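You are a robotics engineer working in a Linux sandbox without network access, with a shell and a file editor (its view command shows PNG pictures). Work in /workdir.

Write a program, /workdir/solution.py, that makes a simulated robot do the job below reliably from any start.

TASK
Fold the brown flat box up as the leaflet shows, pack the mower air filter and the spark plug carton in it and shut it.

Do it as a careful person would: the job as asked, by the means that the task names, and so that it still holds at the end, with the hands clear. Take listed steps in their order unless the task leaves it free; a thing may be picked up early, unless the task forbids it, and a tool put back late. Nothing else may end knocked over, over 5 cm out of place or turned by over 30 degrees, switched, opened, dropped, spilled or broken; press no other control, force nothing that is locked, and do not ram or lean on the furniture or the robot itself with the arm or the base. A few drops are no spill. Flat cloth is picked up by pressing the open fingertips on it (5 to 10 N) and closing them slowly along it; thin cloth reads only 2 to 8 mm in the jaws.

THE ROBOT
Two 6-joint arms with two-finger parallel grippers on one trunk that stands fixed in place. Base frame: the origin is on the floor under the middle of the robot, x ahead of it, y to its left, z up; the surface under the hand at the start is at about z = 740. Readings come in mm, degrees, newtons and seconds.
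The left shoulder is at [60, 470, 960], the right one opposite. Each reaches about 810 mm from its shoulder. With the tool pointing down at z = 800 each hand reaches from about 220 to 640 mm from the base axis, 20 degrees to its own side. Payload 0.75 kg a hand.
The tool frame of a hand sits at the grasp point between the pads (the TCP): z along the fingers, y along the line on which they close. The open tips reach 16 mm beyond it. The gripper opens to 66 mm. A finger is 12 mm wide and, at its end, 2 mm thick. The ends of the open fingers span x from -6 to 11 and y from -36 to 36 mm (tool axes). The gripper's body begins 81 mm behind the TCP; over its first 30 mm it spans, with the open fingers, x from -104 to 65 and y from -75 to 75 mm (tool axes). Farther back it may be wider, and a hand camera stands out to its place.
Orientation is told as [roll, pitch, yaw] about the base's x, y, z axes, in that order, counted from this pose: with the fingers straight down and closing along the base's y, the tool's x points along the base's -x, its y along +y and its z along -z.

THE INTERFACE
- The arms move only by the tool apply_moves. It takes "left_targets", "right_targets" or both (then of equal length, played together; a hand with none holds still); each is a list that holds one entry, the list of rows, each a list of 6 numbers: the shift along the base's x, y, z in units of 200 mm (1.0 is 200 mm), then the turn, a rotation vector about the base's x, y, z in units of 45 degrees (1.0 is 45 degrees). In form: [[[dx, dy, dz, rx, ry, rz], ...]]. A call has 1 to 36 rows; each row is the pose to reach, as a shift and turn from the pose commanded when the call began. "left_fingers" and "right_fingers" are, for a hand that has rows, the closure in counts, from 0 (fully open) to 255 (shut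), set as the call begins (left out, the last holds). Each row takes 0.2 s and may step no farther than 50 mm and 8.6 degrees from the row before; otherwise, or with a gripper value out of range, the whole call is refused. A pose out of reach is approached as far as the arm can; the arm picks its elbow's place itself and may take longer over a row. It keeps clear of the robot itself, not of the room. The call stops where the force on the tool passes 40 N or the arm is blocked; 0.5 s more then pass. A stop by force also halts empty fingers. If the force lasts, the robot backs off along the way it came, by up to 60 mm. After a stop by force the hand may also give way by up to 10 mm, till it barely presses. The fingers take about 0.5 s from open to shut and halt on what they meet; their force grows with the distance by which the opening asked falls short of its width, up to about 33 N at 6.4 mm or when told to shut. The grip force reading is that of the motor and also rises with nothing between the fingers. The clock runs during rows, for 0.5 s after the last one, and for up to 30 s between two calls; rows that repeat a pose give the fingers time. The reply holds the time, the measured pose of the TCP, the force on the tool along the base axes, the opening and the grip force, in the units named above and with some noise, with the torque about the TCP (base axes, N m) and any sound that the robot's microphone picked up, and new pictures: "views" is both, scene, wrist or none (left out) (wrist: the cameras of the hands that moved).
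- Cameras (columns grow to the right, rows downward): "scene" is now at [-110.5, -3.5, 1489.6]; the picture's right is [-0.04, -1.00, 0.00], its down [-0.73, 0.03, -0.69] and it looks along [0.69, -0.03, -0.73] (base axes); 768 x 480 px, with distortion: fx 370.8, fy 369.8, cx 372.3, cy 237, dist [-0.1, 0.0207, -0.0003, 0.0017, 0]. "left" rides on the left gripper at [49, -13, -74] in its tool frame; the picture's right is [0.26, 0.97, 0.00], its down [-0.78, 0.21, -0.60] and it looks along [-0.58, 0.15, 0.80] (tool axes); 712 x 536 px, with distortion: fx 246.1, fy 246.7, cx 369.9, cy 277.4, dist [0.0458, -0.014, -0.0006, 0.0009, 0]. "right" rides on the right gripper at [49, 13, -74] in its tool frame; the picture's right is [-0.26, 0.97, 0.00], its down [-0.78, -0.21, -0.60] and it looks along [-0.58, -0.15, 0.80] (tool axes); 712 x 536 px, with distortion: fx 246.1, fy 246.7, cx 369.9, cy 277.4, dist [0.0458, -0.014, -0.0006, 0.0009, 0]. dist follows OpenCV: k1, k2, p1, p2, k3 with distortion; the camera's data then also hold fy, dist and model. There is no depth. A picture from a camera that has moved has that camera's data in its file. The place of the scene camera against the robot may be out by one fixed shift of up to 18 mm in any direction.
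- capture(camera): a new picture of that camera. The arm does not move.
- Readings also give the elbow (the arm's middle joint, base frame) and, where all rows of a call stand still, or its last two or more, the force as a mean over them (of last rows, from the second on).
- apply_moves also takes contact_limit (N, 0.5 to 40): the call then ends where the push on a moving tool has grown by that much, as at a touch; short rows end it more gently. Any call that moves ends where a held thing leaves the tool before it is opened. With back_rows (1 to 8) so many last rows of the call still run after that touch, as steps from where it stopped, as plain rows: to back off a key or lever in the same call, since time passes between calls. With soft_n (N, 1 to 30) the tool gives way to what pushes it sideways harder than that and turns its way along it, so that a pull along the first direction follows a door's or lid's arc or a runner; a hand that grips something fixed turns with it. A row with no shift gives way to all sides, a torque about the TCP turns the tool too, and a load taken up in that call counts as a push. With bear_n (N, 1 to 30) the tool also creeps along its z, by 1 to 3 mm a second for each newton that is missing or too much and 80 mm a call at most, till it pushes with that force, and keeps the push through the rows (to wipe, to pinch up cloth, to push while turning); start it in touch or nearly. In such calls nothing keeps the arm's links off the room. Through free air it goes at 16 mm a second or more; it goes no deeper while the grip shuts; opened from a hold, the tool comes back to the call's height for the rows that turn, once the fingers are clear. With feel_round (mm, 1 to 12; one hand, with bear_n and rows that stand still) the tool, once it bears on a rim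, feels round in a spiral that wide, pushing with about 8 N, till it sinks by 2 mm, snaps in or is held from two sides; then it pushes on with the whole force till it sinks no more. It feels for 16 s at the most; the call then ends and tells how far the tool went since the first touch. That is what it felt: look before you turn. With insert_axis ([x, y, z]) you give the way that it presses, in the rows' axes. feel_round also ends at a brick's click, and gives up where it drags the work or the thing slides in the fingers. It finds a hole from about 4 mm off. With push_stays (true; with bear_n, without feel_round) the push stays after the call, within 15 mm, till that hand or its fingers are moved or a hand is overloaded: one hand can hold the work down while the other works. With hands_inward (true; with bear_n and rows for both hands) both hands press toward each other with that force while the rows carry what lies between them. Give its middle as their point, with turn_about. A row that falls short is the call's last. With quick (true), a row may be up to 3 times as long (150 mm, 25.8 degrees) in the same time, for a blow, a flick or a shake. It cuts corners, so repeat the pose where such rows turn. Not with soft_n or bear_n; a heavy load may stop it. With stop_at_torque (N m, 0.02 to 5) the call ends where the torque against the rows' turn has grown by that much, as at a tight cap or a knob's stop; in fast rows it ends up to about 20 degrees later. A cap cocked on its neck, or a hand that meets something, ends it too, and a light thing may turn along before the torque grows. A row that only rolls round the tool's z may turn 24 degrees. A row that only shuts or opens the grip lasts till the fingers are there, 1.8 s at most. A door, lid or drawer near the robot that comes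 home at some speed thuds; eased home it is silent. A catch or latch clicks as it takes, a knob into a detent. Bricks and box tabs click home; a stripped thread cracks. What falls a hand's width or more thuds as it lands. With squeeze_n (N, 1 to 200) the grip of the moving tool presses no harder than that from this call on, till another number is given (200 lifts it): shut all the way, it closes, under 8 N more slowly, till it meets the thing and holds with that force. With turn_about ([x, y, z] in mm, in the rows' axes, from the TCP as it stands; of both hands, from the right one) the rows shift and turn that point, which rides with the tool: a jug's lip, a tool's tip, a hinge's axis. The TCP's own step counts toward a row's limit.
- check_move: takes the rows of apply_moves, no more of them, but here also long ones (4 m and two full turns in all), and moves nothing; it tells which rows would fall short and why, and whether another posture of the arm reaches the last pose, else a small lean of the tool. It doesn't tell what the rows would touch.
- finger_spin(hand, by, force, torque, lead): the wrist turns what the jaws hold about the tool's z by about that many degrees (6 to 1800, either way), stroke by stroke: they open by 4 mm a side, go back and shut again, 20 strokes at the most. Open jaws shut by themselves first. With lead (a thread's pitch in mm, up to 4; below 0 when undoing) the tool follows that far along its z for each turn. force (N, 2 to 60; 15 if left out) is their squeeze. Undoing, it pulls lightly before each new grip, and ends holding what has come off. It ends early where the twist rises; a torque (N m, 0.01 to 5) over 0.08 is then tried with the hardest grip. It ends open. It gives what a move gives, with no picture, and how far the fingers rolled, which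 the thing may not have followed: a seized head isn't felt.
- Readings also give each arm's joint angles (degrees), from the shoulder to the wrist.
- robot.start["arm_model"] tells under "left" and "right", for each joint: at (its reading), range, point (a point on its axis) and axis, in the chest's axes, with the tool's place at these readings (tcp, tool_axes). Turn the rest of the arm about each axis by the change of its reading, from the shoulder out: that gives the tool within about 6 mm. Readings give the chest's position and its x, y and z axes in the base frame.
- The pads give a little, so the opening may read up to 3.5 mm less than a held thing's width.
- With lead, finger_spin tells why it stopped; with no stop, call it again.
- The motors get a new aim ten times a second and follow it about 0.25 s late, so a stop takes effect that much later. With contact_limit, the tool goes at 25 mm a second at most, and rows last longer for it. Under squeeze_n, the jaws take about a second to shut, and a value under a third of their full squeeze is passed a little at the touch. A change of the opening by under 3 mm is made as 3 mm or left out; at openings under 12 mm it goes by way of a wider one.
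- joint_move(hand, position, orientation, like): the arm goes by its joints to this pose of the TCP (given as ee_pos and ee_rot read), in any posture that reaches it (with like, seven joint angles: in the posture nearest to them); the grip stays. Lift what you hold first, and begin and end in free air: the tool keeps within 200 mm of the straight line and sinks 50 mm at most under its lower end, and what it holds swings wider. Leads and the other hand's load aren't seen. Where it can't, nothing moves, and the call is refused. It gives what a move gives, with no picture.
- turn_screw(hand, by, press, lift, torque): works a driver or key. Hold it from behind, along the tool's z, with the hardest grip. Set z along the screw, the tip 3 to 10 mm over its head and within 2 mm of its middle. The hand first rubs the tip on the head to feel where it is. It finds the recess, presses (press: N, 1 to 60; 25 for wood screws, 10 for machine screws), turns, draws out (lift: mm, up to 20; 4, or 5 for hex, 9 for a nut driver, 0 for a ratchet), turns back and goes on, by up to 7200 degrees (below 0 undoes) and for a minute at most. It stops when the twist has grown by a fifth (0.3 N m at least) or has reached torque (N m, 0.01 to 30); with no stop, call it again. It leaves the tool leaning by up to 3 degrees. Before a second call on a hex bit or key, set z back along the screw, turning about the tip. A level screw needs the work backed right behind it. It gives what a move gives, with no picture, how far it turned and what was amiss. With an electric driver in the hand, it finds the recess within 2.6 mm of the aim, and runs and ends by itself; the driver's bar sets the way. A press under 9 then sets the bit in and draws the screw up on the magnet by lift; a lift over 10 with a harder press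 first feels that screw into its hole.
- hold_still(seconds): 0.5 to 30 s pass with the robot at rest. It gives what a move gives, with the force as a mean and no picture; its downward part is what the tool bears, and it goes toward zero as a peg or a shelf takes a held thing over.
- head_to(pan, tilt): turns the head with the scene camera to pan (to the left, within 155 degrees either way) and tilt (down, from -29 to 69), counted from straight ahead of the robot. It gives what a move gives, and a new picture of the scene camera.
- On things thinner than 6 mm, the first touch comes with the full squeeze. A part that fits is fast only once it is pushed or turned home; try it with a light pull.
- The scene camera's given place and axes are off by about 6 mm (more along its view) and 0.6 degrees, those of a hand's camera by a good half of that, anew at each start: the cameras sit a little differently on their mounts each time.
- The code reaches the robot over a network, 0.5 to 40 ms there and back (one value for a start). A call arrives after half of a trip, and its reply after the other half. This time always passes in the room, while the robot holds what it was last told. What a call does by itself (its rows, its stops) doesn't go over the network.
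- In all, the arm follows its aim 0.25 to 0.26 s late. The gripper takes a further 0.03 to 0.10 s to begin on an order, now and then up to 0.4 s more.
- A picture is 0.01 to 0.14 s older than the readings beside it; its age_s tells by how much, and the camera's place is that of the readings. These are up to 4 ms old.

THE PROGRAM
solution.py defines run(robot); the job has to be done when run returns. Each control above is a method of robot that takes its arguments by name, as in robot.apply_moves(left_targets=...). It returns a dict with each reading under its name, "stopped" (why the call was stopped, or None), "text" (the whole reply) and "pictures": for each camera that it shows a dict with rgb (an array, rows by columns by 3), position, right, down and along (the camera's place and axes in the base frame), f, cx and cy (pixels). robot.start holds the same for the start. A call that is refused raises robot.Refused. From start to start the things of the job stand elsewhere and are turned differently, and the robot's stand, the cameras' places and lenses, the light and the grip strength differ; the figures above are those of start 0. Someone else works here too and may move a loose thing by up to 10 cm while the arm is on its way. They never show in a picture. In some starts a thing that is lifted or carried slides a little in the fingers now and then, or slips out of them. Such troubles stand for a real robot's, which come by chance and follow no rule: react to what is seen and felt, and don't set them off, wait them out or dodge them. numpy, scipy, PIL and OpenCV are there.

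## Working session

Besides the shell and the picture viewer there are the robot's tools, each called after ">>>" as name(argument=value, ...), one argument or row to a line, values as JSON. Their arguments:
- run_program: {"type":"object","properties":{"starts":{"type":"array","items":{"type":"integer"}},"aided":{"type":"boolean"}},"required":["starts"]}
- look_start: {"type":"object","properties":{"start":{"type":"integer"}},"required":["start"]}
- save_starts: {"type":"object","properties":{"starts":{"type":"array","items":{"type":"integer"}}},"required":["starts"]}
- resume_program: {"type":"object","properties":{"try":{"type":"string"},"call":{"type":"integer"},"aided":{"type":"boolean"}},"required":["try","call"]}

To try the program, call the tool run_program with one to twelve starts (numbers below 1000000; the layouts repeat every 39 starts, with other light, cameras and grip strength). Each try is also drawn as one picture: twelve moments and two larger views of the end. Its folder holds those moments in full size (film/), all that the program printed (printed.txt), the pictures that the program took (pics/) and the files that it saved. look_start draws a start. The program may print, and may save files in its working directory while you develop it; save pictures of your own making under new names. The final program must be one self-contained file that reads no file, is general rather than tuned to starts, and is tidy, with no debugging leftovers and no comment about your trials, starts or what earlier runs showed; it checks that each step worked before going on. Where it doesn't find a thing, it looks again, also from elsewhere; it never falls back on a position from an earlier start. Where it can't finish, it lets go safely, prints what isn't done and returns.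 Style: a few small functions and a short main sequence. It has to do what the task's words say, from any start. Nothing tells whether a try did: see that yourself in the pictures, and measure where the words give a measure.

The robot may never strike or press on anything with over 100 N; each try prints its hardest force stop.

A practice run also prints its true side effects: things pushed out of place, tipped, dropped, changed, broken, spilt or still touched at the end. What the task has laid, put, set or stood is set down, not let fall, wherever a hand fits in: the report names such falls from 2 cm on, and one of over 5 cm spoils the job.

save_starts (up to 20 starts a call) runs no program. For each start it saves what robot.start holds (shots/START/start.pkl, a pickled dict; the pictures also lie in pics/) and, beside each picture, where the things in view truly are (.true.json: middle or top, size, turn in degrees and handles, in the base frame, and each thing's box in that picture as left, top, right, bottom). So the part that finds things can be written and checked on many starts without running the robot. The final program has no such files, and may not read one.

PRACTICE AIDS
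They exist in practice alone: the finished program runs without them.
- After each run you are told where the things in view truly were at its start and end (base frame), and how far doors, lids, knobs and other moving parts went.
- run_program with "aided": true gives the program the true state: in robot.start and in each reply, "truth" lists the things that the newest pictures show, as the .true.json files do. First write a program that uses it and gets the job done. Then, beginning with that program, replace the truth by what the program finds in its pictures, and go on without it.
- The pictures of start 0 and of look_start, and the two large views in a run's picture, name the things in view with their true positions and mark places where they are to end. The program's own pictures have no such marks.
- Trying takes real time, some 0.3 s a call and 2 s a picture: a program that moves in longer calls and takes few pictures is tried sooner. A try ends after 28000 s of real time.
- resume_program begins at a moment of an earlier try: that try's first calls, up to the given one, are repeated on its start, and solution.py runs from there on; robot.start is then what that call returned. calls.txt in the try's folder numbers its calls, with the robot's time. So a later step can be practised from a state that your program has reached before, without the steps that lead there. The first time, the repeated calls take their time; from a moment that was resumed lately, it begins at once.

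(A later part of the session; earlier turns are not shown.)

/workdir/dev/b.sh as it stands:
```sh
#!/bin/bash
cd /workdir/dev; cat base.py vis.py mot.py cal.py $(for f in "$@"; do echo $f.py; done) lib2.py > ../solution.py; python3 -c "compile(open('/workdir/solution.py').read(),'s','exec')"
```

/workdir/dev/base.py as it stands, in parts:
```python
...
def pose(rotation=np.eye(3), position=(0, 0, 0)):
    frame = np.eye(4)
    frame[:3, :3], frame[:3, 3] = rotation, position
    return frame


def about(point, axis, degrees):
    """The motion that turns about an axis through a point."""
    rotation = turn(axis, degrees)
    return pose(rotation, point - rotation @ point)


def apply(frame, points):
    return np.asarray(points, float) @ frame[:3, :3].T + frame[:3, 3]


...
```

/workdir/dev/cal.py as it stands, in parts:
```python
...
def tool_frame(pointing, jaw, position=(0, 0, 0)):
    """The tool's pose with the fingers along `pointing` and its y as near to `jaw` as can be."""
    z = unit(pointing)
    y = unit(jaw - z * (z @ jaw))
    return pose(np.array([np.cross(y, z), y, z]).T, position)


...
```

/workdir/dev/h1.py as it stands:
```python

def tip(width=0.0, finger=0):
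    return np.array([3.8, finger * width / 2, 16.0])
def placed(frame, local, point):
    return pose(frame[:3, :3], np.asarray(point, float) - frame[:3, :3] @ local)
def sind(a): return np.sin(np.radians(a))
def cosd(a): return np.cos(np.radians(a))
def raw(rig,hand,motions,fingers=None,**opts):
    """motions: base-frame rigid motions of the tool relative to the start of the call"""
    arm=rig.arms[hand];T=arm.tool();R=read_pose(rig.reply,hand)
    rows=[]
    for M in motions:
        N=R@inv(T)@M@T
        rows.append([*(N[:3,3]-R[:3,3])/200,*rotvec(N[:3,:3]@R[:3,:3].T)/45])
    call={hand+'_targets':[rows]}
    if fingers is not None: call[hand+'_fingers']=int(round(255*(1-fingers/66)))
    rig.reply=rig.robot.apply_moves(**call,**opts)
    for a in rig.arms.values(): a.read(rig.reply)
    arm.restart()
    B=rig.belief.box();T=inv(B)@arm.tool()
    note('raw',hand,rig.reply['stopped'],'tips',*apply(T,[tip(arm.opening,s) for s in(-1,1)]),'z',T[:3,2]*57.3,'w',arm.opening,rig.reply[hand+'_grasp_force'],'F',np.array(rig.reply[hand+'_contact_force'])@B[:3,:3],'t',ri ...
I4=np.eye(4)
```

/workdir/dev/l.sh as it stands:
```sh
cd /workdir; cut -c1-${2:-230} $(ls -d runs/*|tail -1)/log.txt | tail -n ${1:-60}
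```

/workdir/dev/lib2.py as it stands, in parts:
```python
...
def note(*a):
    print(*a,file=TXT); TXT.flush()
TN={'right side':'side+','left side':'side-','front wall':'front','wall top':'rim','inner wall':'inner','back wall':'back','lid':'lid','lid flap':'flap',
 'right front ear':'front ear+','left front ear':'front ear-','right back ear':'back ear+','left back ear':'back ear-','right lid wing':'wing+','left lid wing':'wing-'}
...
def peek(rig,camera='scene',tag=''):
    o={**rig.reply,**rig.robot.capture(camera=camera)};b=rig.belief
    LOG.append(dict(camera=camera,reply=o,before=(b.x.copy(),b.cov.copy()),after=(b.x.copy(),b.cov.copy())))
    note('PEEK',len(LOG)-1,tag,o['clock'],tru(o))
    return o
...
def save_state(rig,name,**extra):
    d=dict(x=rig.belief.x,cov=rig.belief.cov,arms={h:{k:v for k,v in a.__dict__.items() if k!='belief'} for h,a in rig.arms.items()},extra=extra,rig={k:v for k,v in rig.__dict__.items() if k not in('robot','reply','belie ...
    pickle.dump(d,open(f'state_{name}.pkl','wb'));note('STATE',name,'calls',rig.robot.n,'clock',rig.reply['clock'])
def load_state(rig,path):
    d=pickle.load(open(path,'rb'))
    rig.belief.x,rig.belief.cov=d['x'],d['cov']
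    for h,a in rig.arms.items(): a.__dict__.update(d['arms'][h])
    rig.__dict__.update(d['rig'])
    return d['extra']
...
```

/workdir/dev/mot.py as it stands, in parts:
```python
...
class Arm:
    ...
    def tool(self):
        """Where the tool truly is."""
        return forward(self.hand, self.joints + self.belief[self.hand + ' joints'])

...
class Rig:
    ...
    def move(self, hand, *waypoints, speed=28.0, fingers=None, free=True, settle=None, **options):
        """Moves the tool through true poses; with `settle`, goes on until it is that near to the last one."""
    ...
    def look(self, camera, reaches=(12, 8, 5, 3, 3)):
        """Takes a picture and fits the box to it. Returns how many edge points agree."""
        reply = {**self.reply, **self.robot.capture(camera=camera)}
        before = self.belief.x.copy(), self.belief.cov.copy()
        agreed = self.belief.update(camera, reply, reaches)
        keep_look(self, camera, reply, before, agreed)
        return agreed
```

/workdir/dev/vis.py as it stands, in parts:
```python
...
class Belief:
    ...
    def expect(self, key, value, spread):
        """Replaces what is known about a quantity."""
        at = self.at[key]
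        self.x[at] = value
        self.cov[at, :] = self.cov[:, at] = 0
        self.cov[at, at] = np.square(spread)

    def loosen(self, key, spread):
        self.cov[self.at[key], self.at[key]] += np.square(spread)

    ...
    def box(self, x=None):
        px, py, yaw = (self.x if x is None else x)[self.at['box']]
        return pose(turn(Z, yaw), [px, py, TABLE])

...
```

```bash
cd /workdir; dev/l.sh 60 700
```

```text
left goal [111.   -3.8  58.6] err [-1.6  0.4  0.4] F [-6.6  5.7  0.8] w 66.1 dq [ 0.1 -0.1  0.2  0.2  0.1  0.2] way ++-++- t 55.8
left goal [111.   -3.8   6.6] err [ 0.6 -0.5 -0.2] F [-4.   2.6 -0.5] w 66.1 dq [-0.   0.1 -0.2  0.   0.1 -0.1] way -.-.++ t 59.3
raw left None tips [80.1 -3.5  3.9] [146.1  -3.5   1.4] z [ -2.2  -0.8 -57.3] w 66.1 0.0 F [-3.3  8.3 13.6] t 61.8
clock: 61.8
left_ee_pos: [414.4, 128.0, 757.6]
left_ee_rot: [-3.7, 0.5, -66.8]
left_contact_force: [-5.9, 6.7, 13.6]
left_mean force: [-5.96, 6.17, 11.28]
left_still pressing with: 12
left_torque: [0.11, 0.54, -0.21]
left_grip_width: 66.1
left_grasp_force: 0.0
left_joint angles: [42.7, 45.0, 0.0, 80.2, 3.8, 56.9, -26.3]
left_elbow: [247.0, 298.0, 1130.1]
right_ee_pos: [347.2, -393.6, 1002.5]
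right_ee_rot: [1.7, -2.1, -0.3]
right_contact_force: [2.0, 0.7, -1.6]
right_mean force: [2.29, 1.18, -2.1]
right_torque: [0.07, -0.09, 0.0]
right_grip_width: 66.1
right_grasp_force: 0.1
right_joint angles: [14.1, -12.0, 0.0, 114.3, 1.1, 75.4, 14.1]
right_elbow: [55.9, -470.9, 1266.0]
left joints allow a turn about the tool's z of: [150.0, -200.0]
chest position: [-0.2, -0.0, 960.2]
chest axes: [[1.0, 0.0, 0.0002], [0.0, 1.0, 0.0], [-0.0002, 0.0, 1.0]]
head pan, tilt: [3.0, 54.0]
raw left None tips [86.9 -5.2  3.9] [141.3  -4.7   2. ] z [ -2.   -1.2 -57.3] w 54.5 3.5 F [ 1.8 -1.1 12.3] t 68.3
PEEK 0 squeezed 68.3 [306.0, 87.0, 741.0] 20 t0 
raw left None tips [90.1 -7.1  4.2] [132.5  -7.3   9.8] z [  7.5  -0.7 -56.8] w 42.8 0.5 F [-0.2 -2.6  9.5] t 70.4
PEEK 1  70.4 [309.0, 87.0, 741.0] 20 t0 side+=1
raw left None tips [99.  -9.3  4.5] [119.8  -9.5  10.9] z [ 17.   -1.  -54.7] w 21.8 0.0 F [-0.9 -3.8  3.5] t 71.9
PEEK 2  71.9 [318.0, 86.0, 741.0] 21 t0 side+=1
raw left None tips [114.  -12.9   4. ] [114.  -12.9   4. ] z [ 25.9  -1.4 -51.1] w 0.0 0.1 F [-1.4  1.2 11.8] t 73.5
PEEK 3  73.5 [329.0, 85.0, 741.0] 21 t0 side+=1
raw left None tips [115.6 -14.8   4.1] [115.6 -14.8   4.1] z [ 34.2  -1.5 -45.9] w 0.0 0.0 F [-2.2  0.9 15.2] t 75.0
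PEEK 4  75.0 [331.0, 84.0, 741.0] 21 t0 side+=1
raw left None tips [115.7 -14.8   4.8] [163.2 -15.3  44. ] z [ 36.5  -1.6 -44.2] w 61.6 0.0 F [ 9.7  8.1 29.8] t 80.9
raw left None tips [48.  -4.2 13.4] [101.3  -6.6  52.4] z [ 33.9   1.3 -46.2] w 66.1 0.2 F [ 1.1 -7.6 -3.6] t 82.0
PEEK 5 released 82.0 [289.0, 79.0, 742.0] 18 t0 side+=1
PEEK 6 10s 82.0 [289.0, 79.0, 742.0] 18 t0 side+=1
STATE a calls 20 clock 82.0
```

```bash
cd /workdir; cat > dev/e7.py <<'E'
def main(rig):
    load_state(rig,'/workdir/runs/008_start4/state_cal.pkl')
    B=rig.belief.box()
    def at(tilt,w,z,x=78):
        F=tool_frame([sind(tilt),0,-cosd(tilt)],X)
        return B@placed(F,tip(w,-1),[x,0,z])
    rig.move('left',at(-3.2,66,60),fingers=66)
    rig.move('left',at(-3.2,66,8),settle=1)
    raw(rig,'left',[I4]*8,bear_n=4,push_stays=True)
    raw(rig,'left',[I4]*6,bear_n=4,push_stays=True,fingers=59,squeeze_n=13)
    raw(rig,'left',[I4]*6,bear_n=25,push_stays=True)
    raw(rig,'left',[I4]*6,bear_n=25,push_stays=True,fingers=0,squeeze_n=13)
    peek(rig,'left','squeezed')
    for step in (10,10,10,10):
        arm=rig.arms['left'];p=apply(arm.tool(),tip(arm.opening,-1))
        raw(rig,'left',[about(p,-B[:3,1],a) for a in np.linspace(0,step,6)[1:]],bear_n=25,push_stays=True)
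        peek(rig,'left')
        if arm.opening<35: break
    raw(rig,'left',[I4]*3,fingers=66)
    raw(rig,'left',[pose(position=B[:3,:3]@[-10*k,0,30*k]) for k in (.3,1,2)])
    peek(rig,'left','released')
    rig.robot.hold_still(seconds=10)
    peek(rig,'scene','10s')
    save_state(rig,'a')
E
dev/b.sh h1 e7
```

```text
(no output)
```

>>> resume_program(
  try="runs/008_start4",
  call=22,
  aided=true,
)

```text
start 4: the program ran to its end; ended at 92 s after 21 calls; force stops 0; side effects: none; picture: runs/012_start4/film.png
truly, at the start (base frame, mm): brown flat box middle [303.0, 89.0, 741.0], turned 20.0 degrees; mower air filter middle [387.0, -162.0, 750.0], turned -9.0 degrees; brown flat box inside top [302.0, 91.0, 743.0], turned 20.0 degrees; spark plug carton middle [323.0, -303.0, 751.0], turned -81.0 degrees; brown flat box right side middle [412.0, 129.0, 741.0], turned to 0.0 degrees (shut 90.0, open 0.0); brown flat box front wall middle [340.0, -11.0, 741.0], turned to -0.0 degrees (shut 90.0, open 0.0); brown flat box wall top middle [349.0, -37.0, 741.0], turned to -0.0 degrees (shut 90.0, open 0.0); brown flat box right front ear middle [449.0, 28.0, 741.0], turned to -0.0 degrees (shut 90.0, open 0.0); brown flat box back wall middle [266.0, 189.0, 741.0], turned to -0.0 degrees (shut 90.0, open 0.0); brown flat box inner wall middle [359.0, -62.0, 741.0], turned to -0.0 degrees (shut 90.0, open 0.0); brown flat box left side middle [194.0, 49.0, 741.0], turned to 0.0 degrees (shut 90.0, open 0.0); brown flat box right back ear middle [375.0, 228.0, 741.0], turned to 0.0 degrees (shut 90.0, open 0.0); brown flat box left front ear middle [231.0, -52.0, 741.0], turned to -0.0 degrees (shut 90.0, open 0.0); leaflet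 middle [635.0, 157.0, 873.0], turned -86.0 degrees; brown flat box lid middle [231.0, 284.0, 741.0], turned to -0.0 degrees (shut 90.0, open 0.0); brown flat box right lid wing middle [330.0, 323.0, 741.0], turned to 0.0 degrees (shut 90.0, open 0.0)
truly, at the end (base frame, mm): brown flat box middle [296.0, 83.0, 742.0], turned 19.0 degrees; mower air filter middle [387.0, -162.0, 750.0], turned -9.0 degrees; brown flat box inside top [296.0, 84.0, 743.0], turned 19.0 degrees; spark plug carton middle [323.0, -303.0, 751.0], turned -81.0 degrees; brown flat box right side middle [406.0, 120.0, 744.0], turned to 5.6 degrees (shut 90.0, open 0.0); brown flat box right front ear middle [441.0, 18.0, 744.0], turned to 0.0 degrees (shut 90.0, open 0.0); brown flat box right back ear middle [372.0, 220.0, 744.0], turned to 0.0 degrees (shut 90.0, open 0.0); brown flat box front wall middle [330.0, -18.0, 742.0], turned to 0.0 degrees (shut 90.0, open 0.0); brown flat box back wall middle [262.0, 183.0, 741.0], turned to -0.0 degrees (shut 90.0, open 0.0); brown flat box wall top middle [339.0, -44.0, 742.0], turned to -0.0 degrees (shut 90.0, open 0.0); brown flat box inner wall middle [348.0, -70.0, 742.0], turned to -0.0 degrees (shut 90.0, open 0.0); brown flat box left side middle [186.0, 45.0, 742.0], turned to 0.0 degrees (shut 90.0, open 0.0); brown flat box right lid wing middle [329.0, 316.0, 742.0], turned to 0.0 degrees (shut 90.0, open 0.0); brown flat box lid middle [230.0, 279.0, 741.0], turned to 0.0 degrees (shut 90.0, open 0.0); brown flat box left front ear middle [221.0, -56.0, 742.0], turned to 0.0 degrees (shut 90.0, open 0.0); leaflet middle [635.0, 157.0, 873.0], turned -86.0 degrees
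truly, parts that move: brown flat box right side turns from 90 (shut) to 0 (open) degrees: 0 at the start, 0 to 22.1 on the way, 5.6 at the end; brown flat box front wall turns from 90 (shut) to 0 (open) degrees: -0 at the start, -0 to 0.1 on the way, 0 at the end; brown flat box wall top turns from 90 (shut) to 0 (open) degrees: -0 at the start, -0 to -0 on the way, -0 at the end; brown flat box right front ear turns from 90 (shut) to 0 (open) degrees: -0 at the start, -0 to -0 on the way, 0 at the end; brown flat box back wall turns from 90 (shut) to 0 (open) degrees: -0 at the start, -0 to 0.1 on the way, -0 at the end; brown flat box inner wall turns from 90 (shut) to 0 (open) degrees: -0 at the start, -0 to -0 on the way, -0 at the end; brown flat box left side turns from 90 (shut) to 0 (open) degrees: 0 at the start, 0 to 0 on the way, 0 at the end; brown flat box right back ear turns from 90 (shut) to 0 (open) degrees: 0 at the start, 0 to 0 on the way, 0 at the end
```

```bash
cd /workdir; dev/l.sh 60 700
```

```text
left goal [110.9  -3.8  58.2] err [-1.3  0.2  1.1] F [-6.8  5.8  0.7] w 66.1 dq [ 0.1 -0.2  0.1  0.   0.1  0.3] way ++-++- t 55.8
left goal [110.9  -3.8   6.2] err [ 0.1 -0.3  0.3] F [-4.9  4.6  0. ] w 66.1 dq [-0.1  0.1 -0.3  0.2  0.3 -0.1] way ..-.+. t 60.4
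raw left None tips [80.  -3.   4.6] [145.4  -2.4   1.2] z [ -3.   -0.6 -57.2] w 65.5 0.1 F [-3.   7.  10.9] t 62.5
raw left None tips [85.4 -3.5  4. ] [144.4  -3.1   1.3] z [ -2.6  -0.8 -57.2] w 59.0 0.0 F [-1.1  5.5  8.4] t 64.5
raw left None tips [86.3 -5.8  4. ] [146.1  -6.1   1.5] z [ -2.4  -1.5 -57.2] w 59.9 2.0 F [-3.3 12.5 30.3] t 66.2
raw left None tips [87.5 -8.2  4.1] [142.5  -8.6   2. ] z [ -2.2  -1.9 -57.2] w 55.1 11.1 F [-1.7  7.4 23.4] t 72.7
PEEK 0 squeezed 72.7 [308.0, 86.0, 741.0] 20 t0 
raw left None tips [88.2 -9.7  4.2] [142.3 -10.3  11.3] z [  7.4  -1.5 -56.8] w 54.5 11.8 F [-1.4  4.8 27. ] t 74.7
PEEK 1  74.7 [309.0, 85.0, 741.0] 20 t0 side+=11
raw left None tips [ 88.7 -11.    4.3] [140.1 -11.7  20.2] z [ 16.9  -1.6 -54.7] w 53.8 11.1 F [-1.2  5.3 27.9] t 76.8
PEEK 2  76.8 [309.0, 84.0, 741.0] 20 t0 side+=22
raw left None tips [ 98.9 -17.3   4.6] [117.  -17.6  13.8] z [ 25.9  -2.1 -51.1] w 20.3 0.0 F [-5.3  4.6 19.1] t 78.7
PEEK 3  78.7 [318.0, 81.0, 741.0] 20 t0 side+=6
raw left None tips [ 99.3 -17.    4.7] [154.2 -17.6  34.6] z [ 27.4  -2.6 -50.3] w 62.6 0.1 F [ 8.   0.3 27.7] t 80.2
raw left None tips [60.2 -4.4 20.6] [119.6  -6.3  49.5] z [ 25.1   0.7 -51.5] w 66.1 0.0 F [ 2.7 -7.4 -3.3] t 81.3
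PEEK 4 released 81.3 [296.0, 83.0, 742.0] 19 t0 side+=6
PEEK 5 10s 81.3 [296.0, 83.0, 742.0] 19 t0 side+=6
STATE a calls 21 clock 81.3
```

```bash
cd /workdir; cat > dev/e7.py <<'E'
def main(rig):
    load_state(rig,'/workdir/runs/008_start4/state_cal.pkl')
    B=rig.belief.box()
    def at(tilt,w,z,x=78):
        F=tool_frame([sind(tilt),0,-cosd(tilt)],X)
        return B@placed(F,tip(w,-1),[x,0,z])
    rig.move('left',at(-3.8,66,60),fingers=66)
    rig.move('left',at(-3.8,66,8),settle=1)
    raw(rig,'left',[I4]*8,bear_n=4,push_stays=True)
    raw(rig,'left',[I4]*6,bear_n=4,push_stays=True,fingers=59,squeeze_n=13)
    raw(rig,'left',[I4]*6,bear_n=25,push_stays=True)
    raw(rig,'left',[I4]*6,bear_n=25,push_stays=True,fingers=0,squeeze_n=13)
    arm=rig.arms['left'];p=apply(arm.tool(),tip(arm.opening,-1))
    raw(rig,'left',[about(p,-B[:3,1],a) for a in np.linspace(0,48,13)[1:]],bear_n=25,push_stays=True)
    peek(rig,'left')
    raw(rig,'left',[pose(position=B[:3,:3]@[-2*k,0,30*k]) for k in (.3,1,2)],fingers=66)
    peek(rig,'left','released')
    rig.robot.hold_still(seconds=10)
    peek(rig,'scene','10s')
    save_state(rig,'a')
E
dev/b.sh h1 e7
```

```text
(no output)
```

>>> resume_program(
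  try="runs/008_start4",
  call=22,
  aided=true,
)

```text
start 4: the program ran to its end; ended at 87 s after 15 calls; force stops 0; side effects: none; picture: runs/013_start4/film.png
truly, at the start (base frame, mm): brown flat box middle [303.0, 89.0, 741.0], turned 20.0 degrees; mower air filter middle [387.0, -162.0, 750.0], turned -9.0 degrees; brown flat box inside top [302.0, 91.0, 743.0], turned 20.0 degrees; spark plug carton middle [323.0, -303.0, 751.0], turned -81.0 degrees; brown flat box right side middle [412.0, 129.0, 741.0], turned to 0.0 degrees (shut 90.0, open 0.0); brown flat box front wall middle [340.0, -11.0, 741.0], turned to -0.0 degrees (shut 90.0, open 0.0); brown flat box wall top middle [349.0, -37.0, 741.0], turned to -0.0 degrees (shut 90.0, open 0.0); brown flat box right front ear middle [449.0, 28.0, 741.0], turned to -0.0 degrees (shut 90.0, open 0.0); brown flat box back wall middle [266.0, 189.0, 741.0], turned to -0.0 degrees (shut 90.0, open 0.0); brown flat box inner wall middle [359.0, -62.0, 741.0], turned to -0.0 degrees (shut 90.0, open 0.0); brown flat box left side middle [194.0, 49.0, 741.0], turned to 0.0 degrees (shut 90.0, open 0.0); brown flat box right back ear middle [375.0, 228.0, 741.0], turned to 0.0 degrees (shut 90.0, open 0.0); brown flat box left front ear middle [231.0, -52.0, 741.0], turned to -0.0 degrees (shut 90.0, open 0.0); leaflet middle [635.0, 157.0, 873.0], turned -86.0 degrees; brown flat box lid middle [231.0, 284.0, 741.0], turned to -0.0 degrees (shut 90.0, open 0.0); brown flat box right lid wing middle [330.0, 323.0, 741.0], turned to 0.0 degrees (shut 90.0, open 0.0)
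truly, at the end (base frame, mm): brown flat box middle [298.0, 86.0, 742.0], turned 19.0 degrees; mower air filter middle [387.0, -162.0, 750.0], turned -9.0 degrees; brown flat box inside top [298.0, 87.0, 743.0], turned 19.0 degrees; spark plug carton middle [323.0, -303.0, 751.0], turned -81.0 degrees; brown flat box right side middle [407.0, 124.0, 745.0], turned to 9.2 degrees (shut 90.0, open 0.0); brown flat box right front ear middle [443.0, 22.0, 745.0], turned to 0.0 degrees (shut 90.0, open 0.0); brown flat box right back ear middle [373.0, 224.0, 745.0], turned to 0.0 degrees (shut 90.0, open 0.0); brown flat box front wall middle [333.0, -15.0, 742.0], turned to 0.0 degrees (shut 90.0, open 0.0); brown flat box back wall middle [263.0, 186.0, 742.0], turned to 0.0 degrees (shut 90.0, open 0.0); brown flat box wall top middle [342.0, -41.0, 742.0], turned to -0.0 degrees (shut 90.0, open 0.0); brown flat box inner wall middle [351.0, -67.0, 742.0], turned to -0.0 degrees (shut 90.0, open 0.0); brown flat box left side middle [188.0, 48.0, 742.0], turned to 0.0 degrees (shut 90.0, open 0.0); brown flat box right lid wing middle [329.0, 319.0, 742.0], turned to 0.0 degrees (shut 90.0, open 0.0); leaflet middle [635.0, 157.0, 873.0], turned -86.0 degrees; brown flat box lid middle [230.0, 282.0, 742.0], turned to -0.0 degrees (shut 90.0, open 0.0); brown flat box left front ear middle [224.0, -54.0, 742.0], turned to 0.0 degrees (shut 90.0, open 0.0)
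truly, parts that move: brown flat box right side turns from 90 (shut) to 0 (open) degrees: 0 at the start, 0 to 9.3 on the way, 9.2 at the end; brown flat box front wall turns from 90 (shut) to 0 (open) degrees: -0 at the start, -0 to -0 on the way, 0 at the end; brown flat box wall top turns from 90 (shut) to 0 (open) degrees: -0 at the start, -0 to -0 on the way, -0 at the end; brown flat box right front ear turns from 90 (shut) to 0 (open) degrees: -0 at the start, -0 to -0 on the way, 0 at the end; brown flat box back wall turns from 90 (shut) to 0 (open) degrees: -0 at the start, -0 to -0 on the way, 0 at the end; brown flat box inner wall turns from 90 (shut) to 0 (open) degrees: -0 at the start, -0 to -0 on the way, -0 at the end; brown flat box left side turns from 90 (shut) to 0 (open) degrees: 0 at the start, 0 to 0 on the way, 0 at the end; brown flat box right back ear turns from 90 (shut) to 0 (open) degrees: 0 at the start, 0 to 0 on the way, 0 at the end
```

```bash
cd /workdir; dev/l.sh 60 700
```

```text
left goal [110.9  -3.8  57.8] err [-1.8  0.3  0.9] F [-6.8  5.8  0.7] w 66.1 dq [ 0.2 -0.3  0.4  0.  -0.2  0.4] way ++-++- t 55.8
left goal [110.9  -3.8   5.8] err [ 0.3 -0.6  0.5] F [ 1.2 -2.  -2.8] w 66.1 dq [ 0.   0.1 -0.3 -0.   0.2  0. ] way .--.+. t 60.2
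raw left None tips [82.7 -7.5  4.4] [148.6  -7.2   1.3] z [ -2.7  -1.8 -57.2] w 65.9 0.2 F [-0.3  2.1  8.2] t 62.4
raw left None tips [87.7 -7.6  4.3] [146.5  -7.6   1.5] z [ -2.7  -1.9 -57.2] w 58.9 0.7 F [-2.   7.4  6.7] t 64.3
raw left None tips [88.3 -8.   4. ] [146.9  -7.6   1.3] z [ -2.6  -2.  -57.2] w 58.7 0.0 F [-6.3 18.  30. ] t 66.0
raw left None tips [ 91. -11.   4.] [143.3 -11.2   1.7] z [ -2.6  -2.6 -57.2] w 52.4 10.8 F [-5.5 12.7 23. ] t 72.5
raw left None tips [101.2 -22.4   4.6] [115.6 -22.9  18.5] z [ 39.8  -3.1 -41.1] w 20.0 0.0 F [-4.7  3.7 20.1] t 75.4
PEEK 0  75.4 [315.0, 81.0, 742.0] 19 t0 side+=9
raw left None tips [81.9 -6.5 11.3] [129.4 -10.   56.3] z [ 39.4  -0.  -41.6] w 65.5 0.1 F [ 1.1 -6.1 -3.9] t 76.5
PEEK 1 released 76.5 [298.0, 86.0, 742.0] 19 t0 side+=9
PEEK 2 10s 76.5 [298.0, 86.0, 742.0] 19 t0 side+=9
STATE a calls 15 clock 76.5
```

```bash
cd /workdir; cat >> dev/h1.py <<'E'
def relook(rig,hand,loosen={},box=(8,8,2)):
    rig.belief.loosen('box',box)
    for k,(v,s) in loosen.items(): rig.belief.expect(k,v,s)
    return rig.look(hand,(30,18,10,5,3,3))
E
cat > dev/e8.py <<'E'
def main(rig):
    load_state(rig,'/workdir/runs/013_start4/state_a.pkl')
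    arm=rig.arms['left']
    def at(tilt,w,z,x=78):
        F=tool_frame([sind(tilt),0,-cosd(tilt)],X)
        return rig.belief.box()@placed(F,tip(w,-1),[x,0,z])
    def up(phi):
        rig.move('left',at(0,66,80),fingers=66)
        relook(rig,'left',{'side+':(phi,10)})
    up(9)
    for stage in (0,1):
        B=rig.belief.box()
        rig.move('left',at(-1,66,8,77),settle=1)
        raw(rig,'left',[I4]*8,bear_n=20,push_stays=True)
        phi=rig.belief['side+'];w=14.5+49.2*cosd(phi)
        raw(rig,'left',[pose(position=-B[:3,0]*(66-w)/2*k) for k in(.3,.6,1,1,1,1)],bear_n=20,push_stays=True,fingers=0,squeeze_n=11)
        peek(rig,'left')
        for k in range(3):
            p=apply(arm.tool(),tip(arm.opening,-1))
            raw(rig,'left',[about(p,-B[:3,1],a) for a in np.linspace(0,15,5)[1:]],bear_n=20,push_stays=True)
            peek(rig,'left')
        raw(rig,'left',[pose(position=B[:3,:3]@[-2*k,0,30*k]) for k in (.3,1,2)],fingers=66)
        up(30+40*stage)
    rig.robot.hold_still(seconds=10)
    peek(rig,'scene','10s')
    save_state(rig,'a')
E
dev/b.sh h1 e8
```

```text
(no output)
```

>>> resume_program(
  try="runs/013_start4",
  call=15,
  aided=true,
)

```text
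start 4: the program ran to its end; ended at 94 s after 38 calls; force stops 1, the hardest at 44 N; side effects: none; picture: runs/014_start4/film.png
truly, at the start (base frame, mm): brown flat box middle [303.0, 89.0, 741.0], turned 20.0 degrees; mower air filter middle [387.0, -162.0, 750.0], turned -9.0 degrees; brown flat box inside top [302.0, 91.0, 743.0], turned 20.0 degrees; spark plug carton middle [323.0, -303.0, 751.0], turned -81.0 degrees; brown flat box right side middle [412.0, 129.0, 741.0], turned to 0.0 degrees (shut 90.0, open 0.0); brown flat box front wall middle [340.0, -11.0, 741.0], turned to -0.0 degrees (shut 90.0, open 0.0); brown flat box wall top middle [349.0, -37.0, 741.0], turned to -0.0 degrees (shut 90.0, open 0.0); brown flat box right front ear middle [449.0, 28.0, 741.0], turned to -0.0 degrees (shut 90.0, open 0.0); brown flat box back wall middle [266.0, 189.0, 741.0], turned to -0.0 degrees (shut 90.0, open 0.0); brown flat box inner wall middle [359.0, -62.0, 741.0], turned to -0.0 degrees (shut 90.0, open 0.0); brown flat box left side middle [194.0, 49.0, 741.0], turned to 0.0 degrees (shut 90.0, open 0.0); brown flat box right back ear middle [375.0, 228.0, 741.0], turned to 0.0 degrees (shut 90.0, open 0.0); brown flat box left front ear middle [231.0, -52.0, 741.0], turned to -0.0 degrees (shut 90.0, open 0.0); leaflet middle [635.0, 157.0, 873.0], turned -86.0 degrees; brown flat box lid middle [231.0, 284.0, 741.0], turned to -0.0 degrees (shut 90.0, open 0.0); brown flat box right lid wing middle [330.0, 323.0, 741.0], turned to 0.0 degrees (shut 90.0, open 0.0)
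truly, at the end (base frame, mm): brown flat box middle [332.0, 78.0, 741.0], turned 20.0 degrees; mower air filter middle [387.0, -162.0, 750.0], turned -9.0 degrees; brown flat box inside top [331.0, 79.0, 743.0], turned 20.0 degrees; spark plug carton middle [323.0, -303.0, 751.0], turned -81.0 degrees; brown flat box right side middle [440.0, 118.0, 743.0], turned to 4.5 degrees (shut 90.0, open 0.0); brown flat box right back ear middle [403.0, 217.0, 744.0], turned to 0.5 degrees (shut 90.0, open 0.0); brown flat box inner wall middle [388.0, -74.0, 742.0], turned to -0.0 degrees (shut 90.0, open 0.0); brown flat box wall top middle [378.0, -48.0, 742.0], turned to -0.0 degrees (shut 90.0, open 0.0); brown flat box front wall middle [369.0, -22.0, 742.0], turned to 0.1 degrees (shut 90.0, open 0.0); brown flat box left front ear middle [260.0, -63.0, 742.0], turned to 0.1 degrees (shut 90.0, open 0.0); brown flat box right front ear middle [478.0, 17.0, 743.0], turned to 0.0 degrees (shut 90.0, open 0.0); leaflet middle [635.0, 157.0, 873.0], turned -86.0 degrees; brown flat box back wall middle [295.0, 177.0, 741.0], turned to 0.0 degrees (shut 90.0, open 0.0); brown flat box right lid wing middle [358.0, 312.0, 742.0], turned to 0.0 degrees (shut 90.0, open 0.0); brown flat box left side middle [223.0, 37.0, 742.0], turned to 0.0 degrees (shut 90.0, open 0.0); brown flat box lid middle [259.0, 272.0, 741.0], turned to -0.0 degrees (shut 90.0, open 0.0)
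truly, parts that move: brown flat box right side turns from 90 (shut) to 0 (open) degrees: 0 at the start, 0 to 16.9 on the way, 4.5 at the end; brown flat box front wall turns from 90 (shut) to 0 (open) degrees: -0 at the start, -0 to 0.1 on the way, 0.1 at the end; brown flat box wall top turns from 90 (shut) to 0 (open) degrees: -0 at the start, -0 to -0 on the way, -0 at the end; brown flat box right front ear turns from 90 (shut) to 0 (open) degrees: -0 at the start, -0 to 0.1 on the way, 0 at the end; brown flat box back wall turns from 90 (shut) to 0 (open) degrees: -0 at the start, -0 to -0 on the way, 0 at the end; brown flat box inner wall turns from 90 (shut) to 0 (open) degrees: -0 at the start, -0 to -0 on the way, -0 at the end; brown flat box left side turns from 90 (shut) to 0 (open) degrees: 0 at the start, 0 to 0 on the way, 0 at the end; brown flat box right back ear turns from 90 (shut) to 0 (open) degrees: 0 at the start, 0 to 0.5 on the way, 0.5 at the end
```

```bash
cd /workdir; dev/l.sh 60 700
```

```text
left goal [111.   -3.8  80. ] err [ 38.1 293.5 212.9] F [-6.4 -0.1 -3.1] w 66.1 dq [-44.  -24.5   7.9  18.8  56.6  32.9] way -+-++- t 36.1
LOOK 0 left 114 (707, 0.18588427946952907) [301.9  84.6  19.3] side+=3 | TRUE [303.0, 89.0, 741.0] 20 t0 
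left goal [110.   -3.8   7.4] err [-15.   -1.    1.5] F [-4.6  5.2  1.9] w 66.1 dq [ 1.7 -0.8  1.2 -0.3  0.1  1.3] way -+---+ t 41.9
raw left None tips [66.  -6.6  4.1] [131.3  -6.8   3.9] z [ -0.2  -0.8 -57.3] w 65.3 0.1 F [-6.3 11.2 22. ] t 44.0
raw left None tips [78.1 -8.5  3.8] [122.   -9.1   4. ] z [  0.2  -1.3 -57.3] w 43.9 8.4 F [-3.8  8.3 20.9] t 50.5
PEEK 1  50.5 [307.0, 85.0, 741.0] 20 t0 
raw left None tips [ 82.7 -11.5   4.2] [103.  -11.8   9.4] z [ 14.1  -1.  -55.5] w 20.9 0.8 F [-2.7  1.4 12.8] t 52.3
PEEK 2  52.3 [312.0, 83.0, 741.0] 21 t0 
raw left None tips [ 94.2 -16.7   4.5] [ 94.2 -16.7   4.5] z [ 27.4  -1.6 -50.3] w 0.0 0.2 F [-4.4  3.5 17.5] t 53.7
PEEK 3  53.7 [325.0, 82.0, 741.0] 21 t0 
raw left None tips [ 94.9 -18.1   4.5] [ 94.9 -18.1   4.5] z [ 39.4  -1.3 -41.5] w 0.0 0.0 F [-5.9  9.6 24.6] t 55.1
PEEK 4  55.1 [326.0, 81.0, 741.0] 21 t0 
raw left stopped in row 2 (left hand): the force on the tool passed its limit at 44 N (the readings are from after the stop); the commanded pose is now the measured one tips [ 95.8 -18.6   5.9] [121.2 -19.5  32. ] z [ 41.   -1.4 -40. ] w 36.4 0.1 F [ 0.5 -1.8 -0.7] t 56.0
left goal [111.   -3.8  80. ] err [44.5 29.4 -8.4] F [-7.1  6.4  0.1] w 66.1 dq [-2.7  2.2 -1.7 -9.3  3.3 -3.2] way -+-++- t 59.1
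LOOK 5 left 63 (337, 0.8071015397248585) [320.9  79.4  19.8] side+=19 | TRUE [321.0, 84.0, 742.0] 21 t0 
left goal [110.   -3.8   7.4] err [ 3.9  2.5 -0.4] F [-3.9  2.3  0.8] w 66.1 dq [-0.6  0.   0.   0.2  0.1 -0.1] way -.--++ t 64.8
raw left None tips [83.4 -2.5  3.1] [149.5  -2.4   2.3] z [ -0.6  -1.2 -57.3] w 66.1 0.0 F [-5.3 11.9 20.1] t 66.9
raw left None tips [86.  -5.1  3.2] [143.4  -4.9   2.7] z [ -0.4  -1.6 -57.3] w 57.4 8.6 F [-1.2  3.  19.8] t 74.0
PEEK 6  74.0 [328.0, 79.0, 741.0] 20 t0 
raw left None tips [87.2 -7.3  3.4] [141.5  -7.3  17.2] z [ 14.1  -1.5 -55.5] w 56.0 8.9 F [-0.9  1.7 22. ] t 75.5
PEEK 7  75.5 [330.0, 77.0, 741.0] 20 t0 side+=17
raw left None tips [ 93.3 -11.6   3.9] [123.6 -11.8  20.7] z [ 27.7  -1.8 -50.1] w 34.6 0.1 F [-2.3 -1.1 11. ] t 77.2
PEEK 8  77.2 [337.0, 75.0, 741.0] 20 t0 side+=4
raw left None tips [108.9 -14.3   3.8] [108.9 -14.3   3.8] z [ 39.3  -1.6 -41.7] w 0.0 6.7 F [-3.8 -0.  12.3] t 78.9
PEEK 9  78.9 [351.0, 76.0, 741.0] 20 t0 side+=4
raw left None tips [85.  -0.6  8.6] [133.7  -3.5  53.2] z [ 38.8   0.9 -42.2] w 66.1 0.0 F [ 2.3 -5.5 -3.9] t 80.0
left goal [111.   -3.8  80. ] err [33.5 28.2  6.8] F [-6.9  5.3 -1.1] w 66.1 dq [-2.2 -1.3  1.2 -7.3  1.7 -4.3] way -+-++- t 82.9
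LOOK 10 left 20 (340, 0.14652301527116707) [329.5  71.6  20. ] side+=70 | TRUE [332.0, 78.0, 741.0] 20 t0 side+=4
PEEK 11 10s 82.9 [332.0, 78.0, 741.0] 20 t0 side+=4
STATE a calls 38 clock 82.9
```

```bash
cd /workdir; tail -3 runs/013_start4/calls.txt | cut -c1-200
```

```text
35 76.5 s capture
36 87.1 s hold_still
37 87.1 s capture
```

>>> resume_program(
  try="runs/013_start4",
  call=37,
  aided=true,
)

```text
start 4: the program ran to its end; ended at 144 s after 33 calls; force stops 0; side effects: none; picture: runs/015_start4/film.png
truly, at the start (base frame, mm): brown flat box middle [303.0, 89.0, 741.0], turned 20.0 degrees; mower air filter middle [387.0, -162.0, 750.0], turned -9.0 degrees; brown flat box inside top [302.0, 91.0, 743.0], turned 20.0 degrees; spark plug carton middle [323.0, -303.0, 751.0], turned -81.0 degrees; brown flat box right side middle [412.0, 129.0, 741.0], turned to 0.0 degrees (shut 90.0, open 0.0); brown flat box front wall middle [340.0, -11.0, 741.0], turned to -0.0 degrees (shut 90.0, open 0.0); brown flat box wall top middle [349.0, -37.0, 741.0], turned to -0.0 degrees (shut 90.0, open 0.0); brown flat box right front ear middle [449.0, 28.0, 741.0], turned to -0.0 degrees (shut 90.0, open 0.0); brown flat box back wall middle [266.0, 189.0, 741.0], turned to -0.0 degrees (shut 90.0, open 0.0); brown flat box inner wall middle [359.0, -62.0, 741.0], turned to -0.0 degrees (shut 90.0, open 0.0); brown flat box left side middle [194.0, 49.0, 741.0], turned to 0.0 degrees (shut 90.0, open 0.0); brown flat box right back ear middle [375.0, 228.0, 741.0], turned to 0.0 degrees (shut 90.0, open 0.0); brown flat box left front ear middle [231.0, -52.0, 741.0], turned to -0.0 degrees (shut 90.0, open 0.0); leaflet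 middle [635.0, 157.0, 873.0], turned -86.0 degrees; brown flat box lid middle [231.0, 284.0, 741.0], turned to -0.0 degrees (shut 90.0, open 0.0); brown flat box right lid wing middle [330.0, 323.0, 741.0], turned to 0.0 degrees (shut 90.0, open 0.0)
truly, at the end (base frame, mm): brown flat box middle [287.0, 75.0, 742.0], turned 15.0 degrees; mower air filter middle [387.0, -162.0, 750.0], turned -9.0 degrees; brown flat box inside top [286.0, 77.0, 743.0], turned 15.0 degrees; spark plug carton middle [323.0, -303.0, 751.0], turned -81.0 degrees; brown flat box right side middle [396.0, 104.0, 754.0], turned to 30.6 degrees (shut 90.0, open 0.0); brown flat box right back ear middle [368.0, 207.0, 754.0], turned to 0.0 degrees (shut 90.0, open 0.0); brown flat box right front ear middle [423.0, 1.0, 754.0], turned to 0.0 degrees (shut 90.0, open 0.0); brown flat box back wall middle [259.0, 178.0, 742.0], turned to 0.0 degrees (shut 90.0, open 0.0); brown flat box front wall middle [314.0, -27.0, 742.0], turned to 0.0 degrees (shut 90.0, open 0.0); brown flat box wall top middle [321.0, -54.0, 742.0], turned to -0.0 degrees (shut 90.0, open 0.0); leaflet middle [635.0, 157.0, 873.0], turned -86.0 degrees; brown flat box inner wall middle [329.0, -81.0, 742.0], turned to -0.0 degrees (shut 90.0, open 0.0); brown flat box right lid wing middle [335.0, 306.0, 742.0], turned to 0.0 degrees (shut 90.0, open 0.0); brown flat box lid middle [233.0, 276.0, 741.0], turned to -0.0 degrees (shut 90.0, open 0.0); brown flat box left side middle [175.0, 46.0, 742.0], turned to 0.0 degrees (shut 90.0, open 0.0); brown flat box left front ear middle [202.0, -58.0, 742.0], turned to 0.0 degrees (shut 90.0, open 0.0)
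truly, parts that move: brown flat box right side turns from 90 (shut) to 0 (open) degrees: 0 at the start, 0 to 65.6 on the way, 30.6 at the end; brown flat box front wall turns from 90 (shut) to 0 (open) degrees: -0 at the start, -0 to 0.1 on the way, 0 at the end; brown flat box wall top turns from 90 (shut) to 0 (open) degrees: -0 at the start, -0 to -0 on the way, -0 at the end; brown flat box right front ear turns from 90 (shut) to 0 (open) degrees: -0 at the start, -0 to -0 on the way, 0 at the end; brown flat box back wall turns from 90 (shut) to 0 (open) degrees: -0 at the start, -0 to -0 on the way, 0 at the end; brown flat box inner wall turns from 90 (shut) to 0 (open) degrees: -0 at the start, -0 to -0 on the way, -0 at the end; brown flat box left side turns from 90 (shut) to 0 (open) degrees: 0 at the start, 0 to 0 on the way, 0 at the end; brown flat box right back ear turns from 90 (shut) to 0 (open) degrees: 0 at the start, 0 to 0 on the way, 0 at the end
```

```bash
cd /workdir; dev/l.sh 60 200
```

```text
left goal [111.   -3.8  80. ] err [-0.   0.4  8.6] F [-7.   5.5  0.1] w 65.5 dq [-0.2 -1.1  0.2  0.6  0.4  0. ] way -+-++- t 90.2
LOOK 0 left 77 (333, 0.16102469258175844) [296.7  80.9  18.3] side+=10 | TRUE [298.0, 86.0, 742.0] 19 t0 side+=9
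left goal [110.   -3.8   7.4] err [-0.8  0.1 -0.5] F [-4.7  4.5 -0.1] w 65.5 dq [ 0.1  0.1 -0.1 -0.   0.2 -0. ] way -.-.+. t 94.2
raw left None tips [78.6 -4.5  3.9] [144.7  -5.3   3.2] z [ -0.6  -1.1 -57.3] w 66.1 1.4 F [-6.1 11.  20.6] t 96.3
raw left None tips [80.1 -6.7  3.9] [141.8  -7.3   3. ] z [ -0.8  -1.4 -57.3] w 61.7 8.6 F [-1.5  4.9 20.3] t 103.3
PEEK 1  103.3 [302.0, 82.0, 741.0] 19 t0 side+=9
raw left None tips [82.3 -9.7  4.2] [139.5 -10.2  18.8] z [ 14.1  -1.3 -55.5] w 59.0 8.9 F [-0.9  2.3 22. ] t 105.2
PEEK 2  105.2 [304.0, 80.0, 741.0] 19 t0 side+=28
raw left None tips [ 88.8 -13.1   4.6] [133.8 -13.2  29.7] z [ 27.9  -1.5 -50. ] w 51.5 6.5 F [ 3.4 -2.  16.4] t 107.0
PEEK 3  107.0 [304.0, 77.0, 741.0] 18 t0 side+=41
raw left None tips [ 95.4 -16.9   4.8] [128.5 -16.6  36.4] z [ 39.6  -1.3 -41.4] w 45.7 9.0 F [-1.7  5.4 23.8] t 108.5
PEEK 4  108.5 [305.0, 76.0, 741.0] 17 t0 side+=52
raw left None tips [77.1 -1.6 15.9] [125.7  -4.7  60.3] z [ 38.7   1.2 -42.2] w 65.9 0.1 F [ 2.1 -7.6 -3.7] t 109.6
left goal [111.   -3.8  80. ] err [-1.1 -0.9 10.3] F [-6.7  6.3  0.3] w 65.9 dq [ 0.1 -1.  -0.3  0.   1.1  0.8] way -+-++- t 112.5
LOOK 5 left 77 (333, 0.18196202099655892) [291.9  77.1  16.1] side+=23 | TRUE [293.0, 82.0, 741.0] 17 t0 side+=21
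left goal [110.   -3.8   7.4] err [ 0.3 -0.1  0.4] F [-4.1  4.3  2.5] w 65.9 dq [-0.2 -0.1  0.2  0.4 -0.3 -0.5] way ++---- t 115.5
raw left None tips [79.  -3.7  4. ] [145.1  -4.6   3.2] z [ -0.8  -1.2 -57.3] w 66.1 0.9 F [-4.8 11.7 21.8] t 117.7
raw left None tips [81.1 -6.3  4. ] [138.4  -7.2   3.3] z [ -0.7  -1.4 -57.3] w 57.4 8.9 F [-0.5  3.1 21.6] t 124.2
PEEK 6  124.2 [298.0, 77.0, 741.0] 17 t0 side+=21
raw left None tips [82.6 -8.3  4.3] [135.6  -9.2  17.5] z [ 13.8  -1.1 -55.6] w 54.7 8.8 F [-0.6  1.6 21.4] t 125.5
PEEK 7  125.5 [300.0, 76.0, 741.0] 17 t0 side+=41
raw left None tips [ 90.5 -12.3   4.9] [129.9 -13.   27. ] z [ 27.9  -1.6 -50. ] w 45.2 4.7 F [ 4.7 -2.6 11.6] t 127.3
PEEK 8  127.3 [299.0, 73.0, 741.0] 16 t0 side+=54
raw left None tips [ 93.9 -17.    5.2] [124.3 -17.4  34.3] z [ 39.7  -1.4 -41.3] w 42.1 8.9 F [-2.9  6.7 23.8] t 128.9
PEEK 9  128.9 [299.0, 70.0, 741.0] 15 t0 side+=66
raw left None tips [76.9 -2.1 14.7] [125.6  -5.7  59.3] z [ 38.7   1.4 -42.2] w 66.1 0.0 F [ 1.9 -6.  -4.6] t 130.0
left goal [111.   -3.8  80. ] err [ 0.2  1.5 10.3] F [-6.   6.4 -0.2] w 66.1 dq [-0.1 -1.4  0.4  0.1  0.6  0.5] way -+-++- t 132.9
LOOK 10 left 41 (343, 0.9341796544946169) [299.6  74.9  14.1] side+=63 | TRUE [287.0, 75.0, 742.0] 15 t0 side+=31
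PEEK 11 10s 132.9 [287.0, 75.0, 742.0] 15 t0 side+=31
STATE a calls 33 clock 132.9
```

```bash
cd /workdir; tail -1 runs/015_start4/calls.txt; cat >> dev/h1.py <<'E'
def cheat(rig,o=None):
    """set crease angles from truth (dev)"""
    o=o or peek(rig,'scene')
    for t in o['truth']:
        if t['name'][15:] in TN: rig.belief.expect(TN[t['name'][15:]],t['now'],1.0 if abs(t['now'])>2 else 1e-3)
    return o
def tq(rig,hand): return np.round(np.array(rig.reply[hand+'_torque'])@rig.belief.box()[:3,:3]*100)
E
cat > dev/e9.py <<'E'
def main(rig):
    load_state(rig,'/workdir/runs/015_start4/state_a.pkl')
    arm=rig.arms['left']
    rig.belief.expect('box',[286,70,14.5],[5,5,1])
    relook(rig,'left',{'side+':(31,2)})
    B=rig.belief.box()
    def at(psi,s):
        d=np.array([cosd(psi),0,sind(psi)])
        return B@placed(tool_frame(-d,X),tip(),np.array([91.5,0,1.5])+d*s)
    rig.move('left',at(50,80),fingers=48)
    rig.move('left',at(50,23),settle=1)
    rig.move('left',at(50,23),fingers=0,squeeze_n=200,free=False)
    peek(rig,'left','gripped')
    now=50
    for top,hold,back in ((90,0,47),(90,20,50),(120,0,65),(140,0,80),(140,20,80)):
        rig.move('left',*[at(a,22) for a in np.linspace(now,top,8)[1:]],free=False,fingers=0,speed=10)
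        note('torque',tq(rig,'left'),rig.reply['left_grasp_force'])
        if hold: rig.robot.hold_still(seconds=hold)
        peek(rig,'left','top')
        rig.move('left',*[at(a,22) for a in np.linspace(top,back,8)[1:]],free=False,speed=10)
        rig.move('left',at(back,23),fingers=40,free=False)
        peek(rig,'left','rest')
        rig.move('left',at(back,23),fingers=0,free=False)
        now=back
    rig.move('left',at(back,23),fingers=40,free=False)
    rig.move('left',at(back,90))
    rig.robot.hold_still(seconds=30)
    peek(rig,'scene','30s')
    save_state(rig,'a')
E
dev/b.sh h1 e9
```

```text
70 143.6 s capture
```

>>> resume_program(
  try="runs/015_start4",
  call=70,
  aided=true,
)

```text
start 4: the program ran to its end; ended at 144 s after 1 calls; force stops 0; side effects: none; picture: runs/016_start4/film.png
truly, at the start (base frame, mm): brown flat box middle [303.0, 89.0, 741.0], turned 20.0 degrees; mower air filter middle [387.0, -162.0, 750.0], turned -9.0 degrees; brown flat box inside top [302.0, 91.0, 743.0], turned 20.0 degrees; spark plug carton middle [323.0, -303.0, 751.0], turned -81.0 degrees; brown flat box right side middle [412.0, 129.0, 741.0], turned to 0.0 degrees (shut 90.0, open 0.0); brown flat box front wall middle [340.0, -11.0, 741.0], turned to -0.0 degrees (shut 90.0, open 0.0); brown flat box wall top middle [349.0, -37.0, 741.0], turned to -0.0 degrees (shut 90.0, open 0.0); brown flat box right front ear middle [449.0, 28.0, 741.0], turned to -0.0 degrees (shut 90.0, open 0.0); brown flat box back wall middle [266.0, 189.0, 741.0], turned to -0.0 degrees (shut 90.0, open 0.0); brown flat box inner wall middle [359.0, -62.0, 741.0], turned to -0.0 degrees (shut 90.0, open 0.0); brown flat box left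 side middle [194.0, 49.0, 741.0], turned to 0.0 degrees (shut 90.0, open 0.0); brown flat box right back ear middle [375.0, 228.0, 741.0], turned to 0.0 degrees (shut 90.0, open 0.0); brown flat box left front ear middle [231.0, -52.0, 741.0], turned to -0.0 degrees (shut 90.0, open 0.0); leaflet middle [635.0, 157.0, 873.0], turned -86.0 degrees; brown flat box lid middle [231.0, 284.0, 741.0], turned to -0.0 degrees (shut 90.0, open 0.0); brown flat box right lid wing middle [330.0, 323.0, 741.0], turned to 0.0 degrees (shut 90.0, open 0.0)
truly, at the end (base frame, mm): brown flat box middle [287.0, 75.0, 742.0], turned 15.0 degrees; mower air filter middle [387.0, -162.0, 750.0], turned -9.0 degrees; brown flat box inside top [286.0, 77.0, 743.0], turned 15.0 degrees; spark plug carton middle [323.0, -303.0, 751.0], turned -81.0 degrees; brown flat box right side middle [396.0, 104.0, 754.0], turned to 30.6 degrees (shut 90.0, open 0.0); brown flat box right back ear middle [368.0, 207.0, 754.0], turned to 0.0 degrees (shut 90.0, open 0.0); brown flat box right front ear middle [423.0, 1.0, 754.0], turned to 0.0 degrees (shut 90.0, open 0.0); brown flat box back wall middle [259.0, 178.0, 742.0], turned to 0.0 degrees (shut 90.0, open 0.0); brown flat box front wall middle [314.0, -27.0, 742.0], turned to 0.0 degrees (shut 90.0, open 0.0); brown flat box wall top middle [321.0, -54.0, 742.0], turned to -0.0 degrees (shut 90.0, open 0.0); leaflet middle [635.0, 157.0, 873.0], turned -86.0 degrees; brown flat box inner wall middle [329.0, -81.0, 742.0], turned to -0.0 degrees (shut 90.0, open 0.0); brown flat box right lid wing middle [335.0, 306.0, 742.0], turned to 0.0 degrees (shut 90.0, open 0.0); brown flat box lid middle [233.0, 276.0, 741.0], turned to -0.0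 degrees (shut 90.0, open 0.0); brown flat box left side middle [175.0, 46.0, 742.0], turned to 0.0 degrees (shut 90.0, open 0.0); brown flat box left front ear middle [202.0, -58.0, 742.0], turned to 0.0 degrees (shut 90.0, open 0.0)
truly, parts that move: brown flat box right side turns from 90 (shut) to 0 (open) degrees: 0 at the start, 0 to 65.6 on the way, 30.6 at the end; brown flat box front wall turns from 90 (shut) to 0 (open) degrees: -0 at the start, -0 to 0.1 on the way, 0 at the end; brown flat box wall top turns from 90 (shut) to 0 (open) degrees: -0 at the start, -0 to -0 on the way, -0 at the end; brown flat box right front ear turns from 90 (shut) to 0 (open) degrees: -0 at the start, -0 to -0 on the way, 0 at the end; brown flat box back wall turns from 90 (shut) to 0 (open) degrees: -0 at the start, -0 to -0 on the way, 0 at the end; brown flat box inner wall turns from 90 (shut) to 0 (open) degrees: -0 at the start, -0 to -0 on the way, -0 at the end; brown flat box left side turns from 90 (shut) to 0 (open) degrees: 0 at the start, 0 to 0 on the way, 0 at the end; brown flat box right back ear turns from 90 (shut) to 0 (open) degrees: 0 at the start, 0 to 0 on the way, 0 at the end
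```

```bash
cd /workdir; dev/l.sh 70 125 | grep -v '^left goal'
```

```text
LOOK 0 left 76 (330, 0.21192562756609548) [285.1  70.   14.1] side+=31 | TRUE [287.0, 75.0, 742.0] 15 t0 side+=31
Traceback (most recent call last):
  File "solution.py", line 779, in run
    try: main(rig)
         ~~~~^^^^^
  File "solution.py", line 716, in main
    rig.move('left',at(50,80),fingers=48)
    ~~~~~~~~^^^^^^^^^^^^^^^^^^^^^^^^^^^^^
  File "solution.py", line 600, in move
    raise Trouble(f'the {hand} arm cannot follow its path')
<run_path>.Trouble: the left arm cannot follow its path
```

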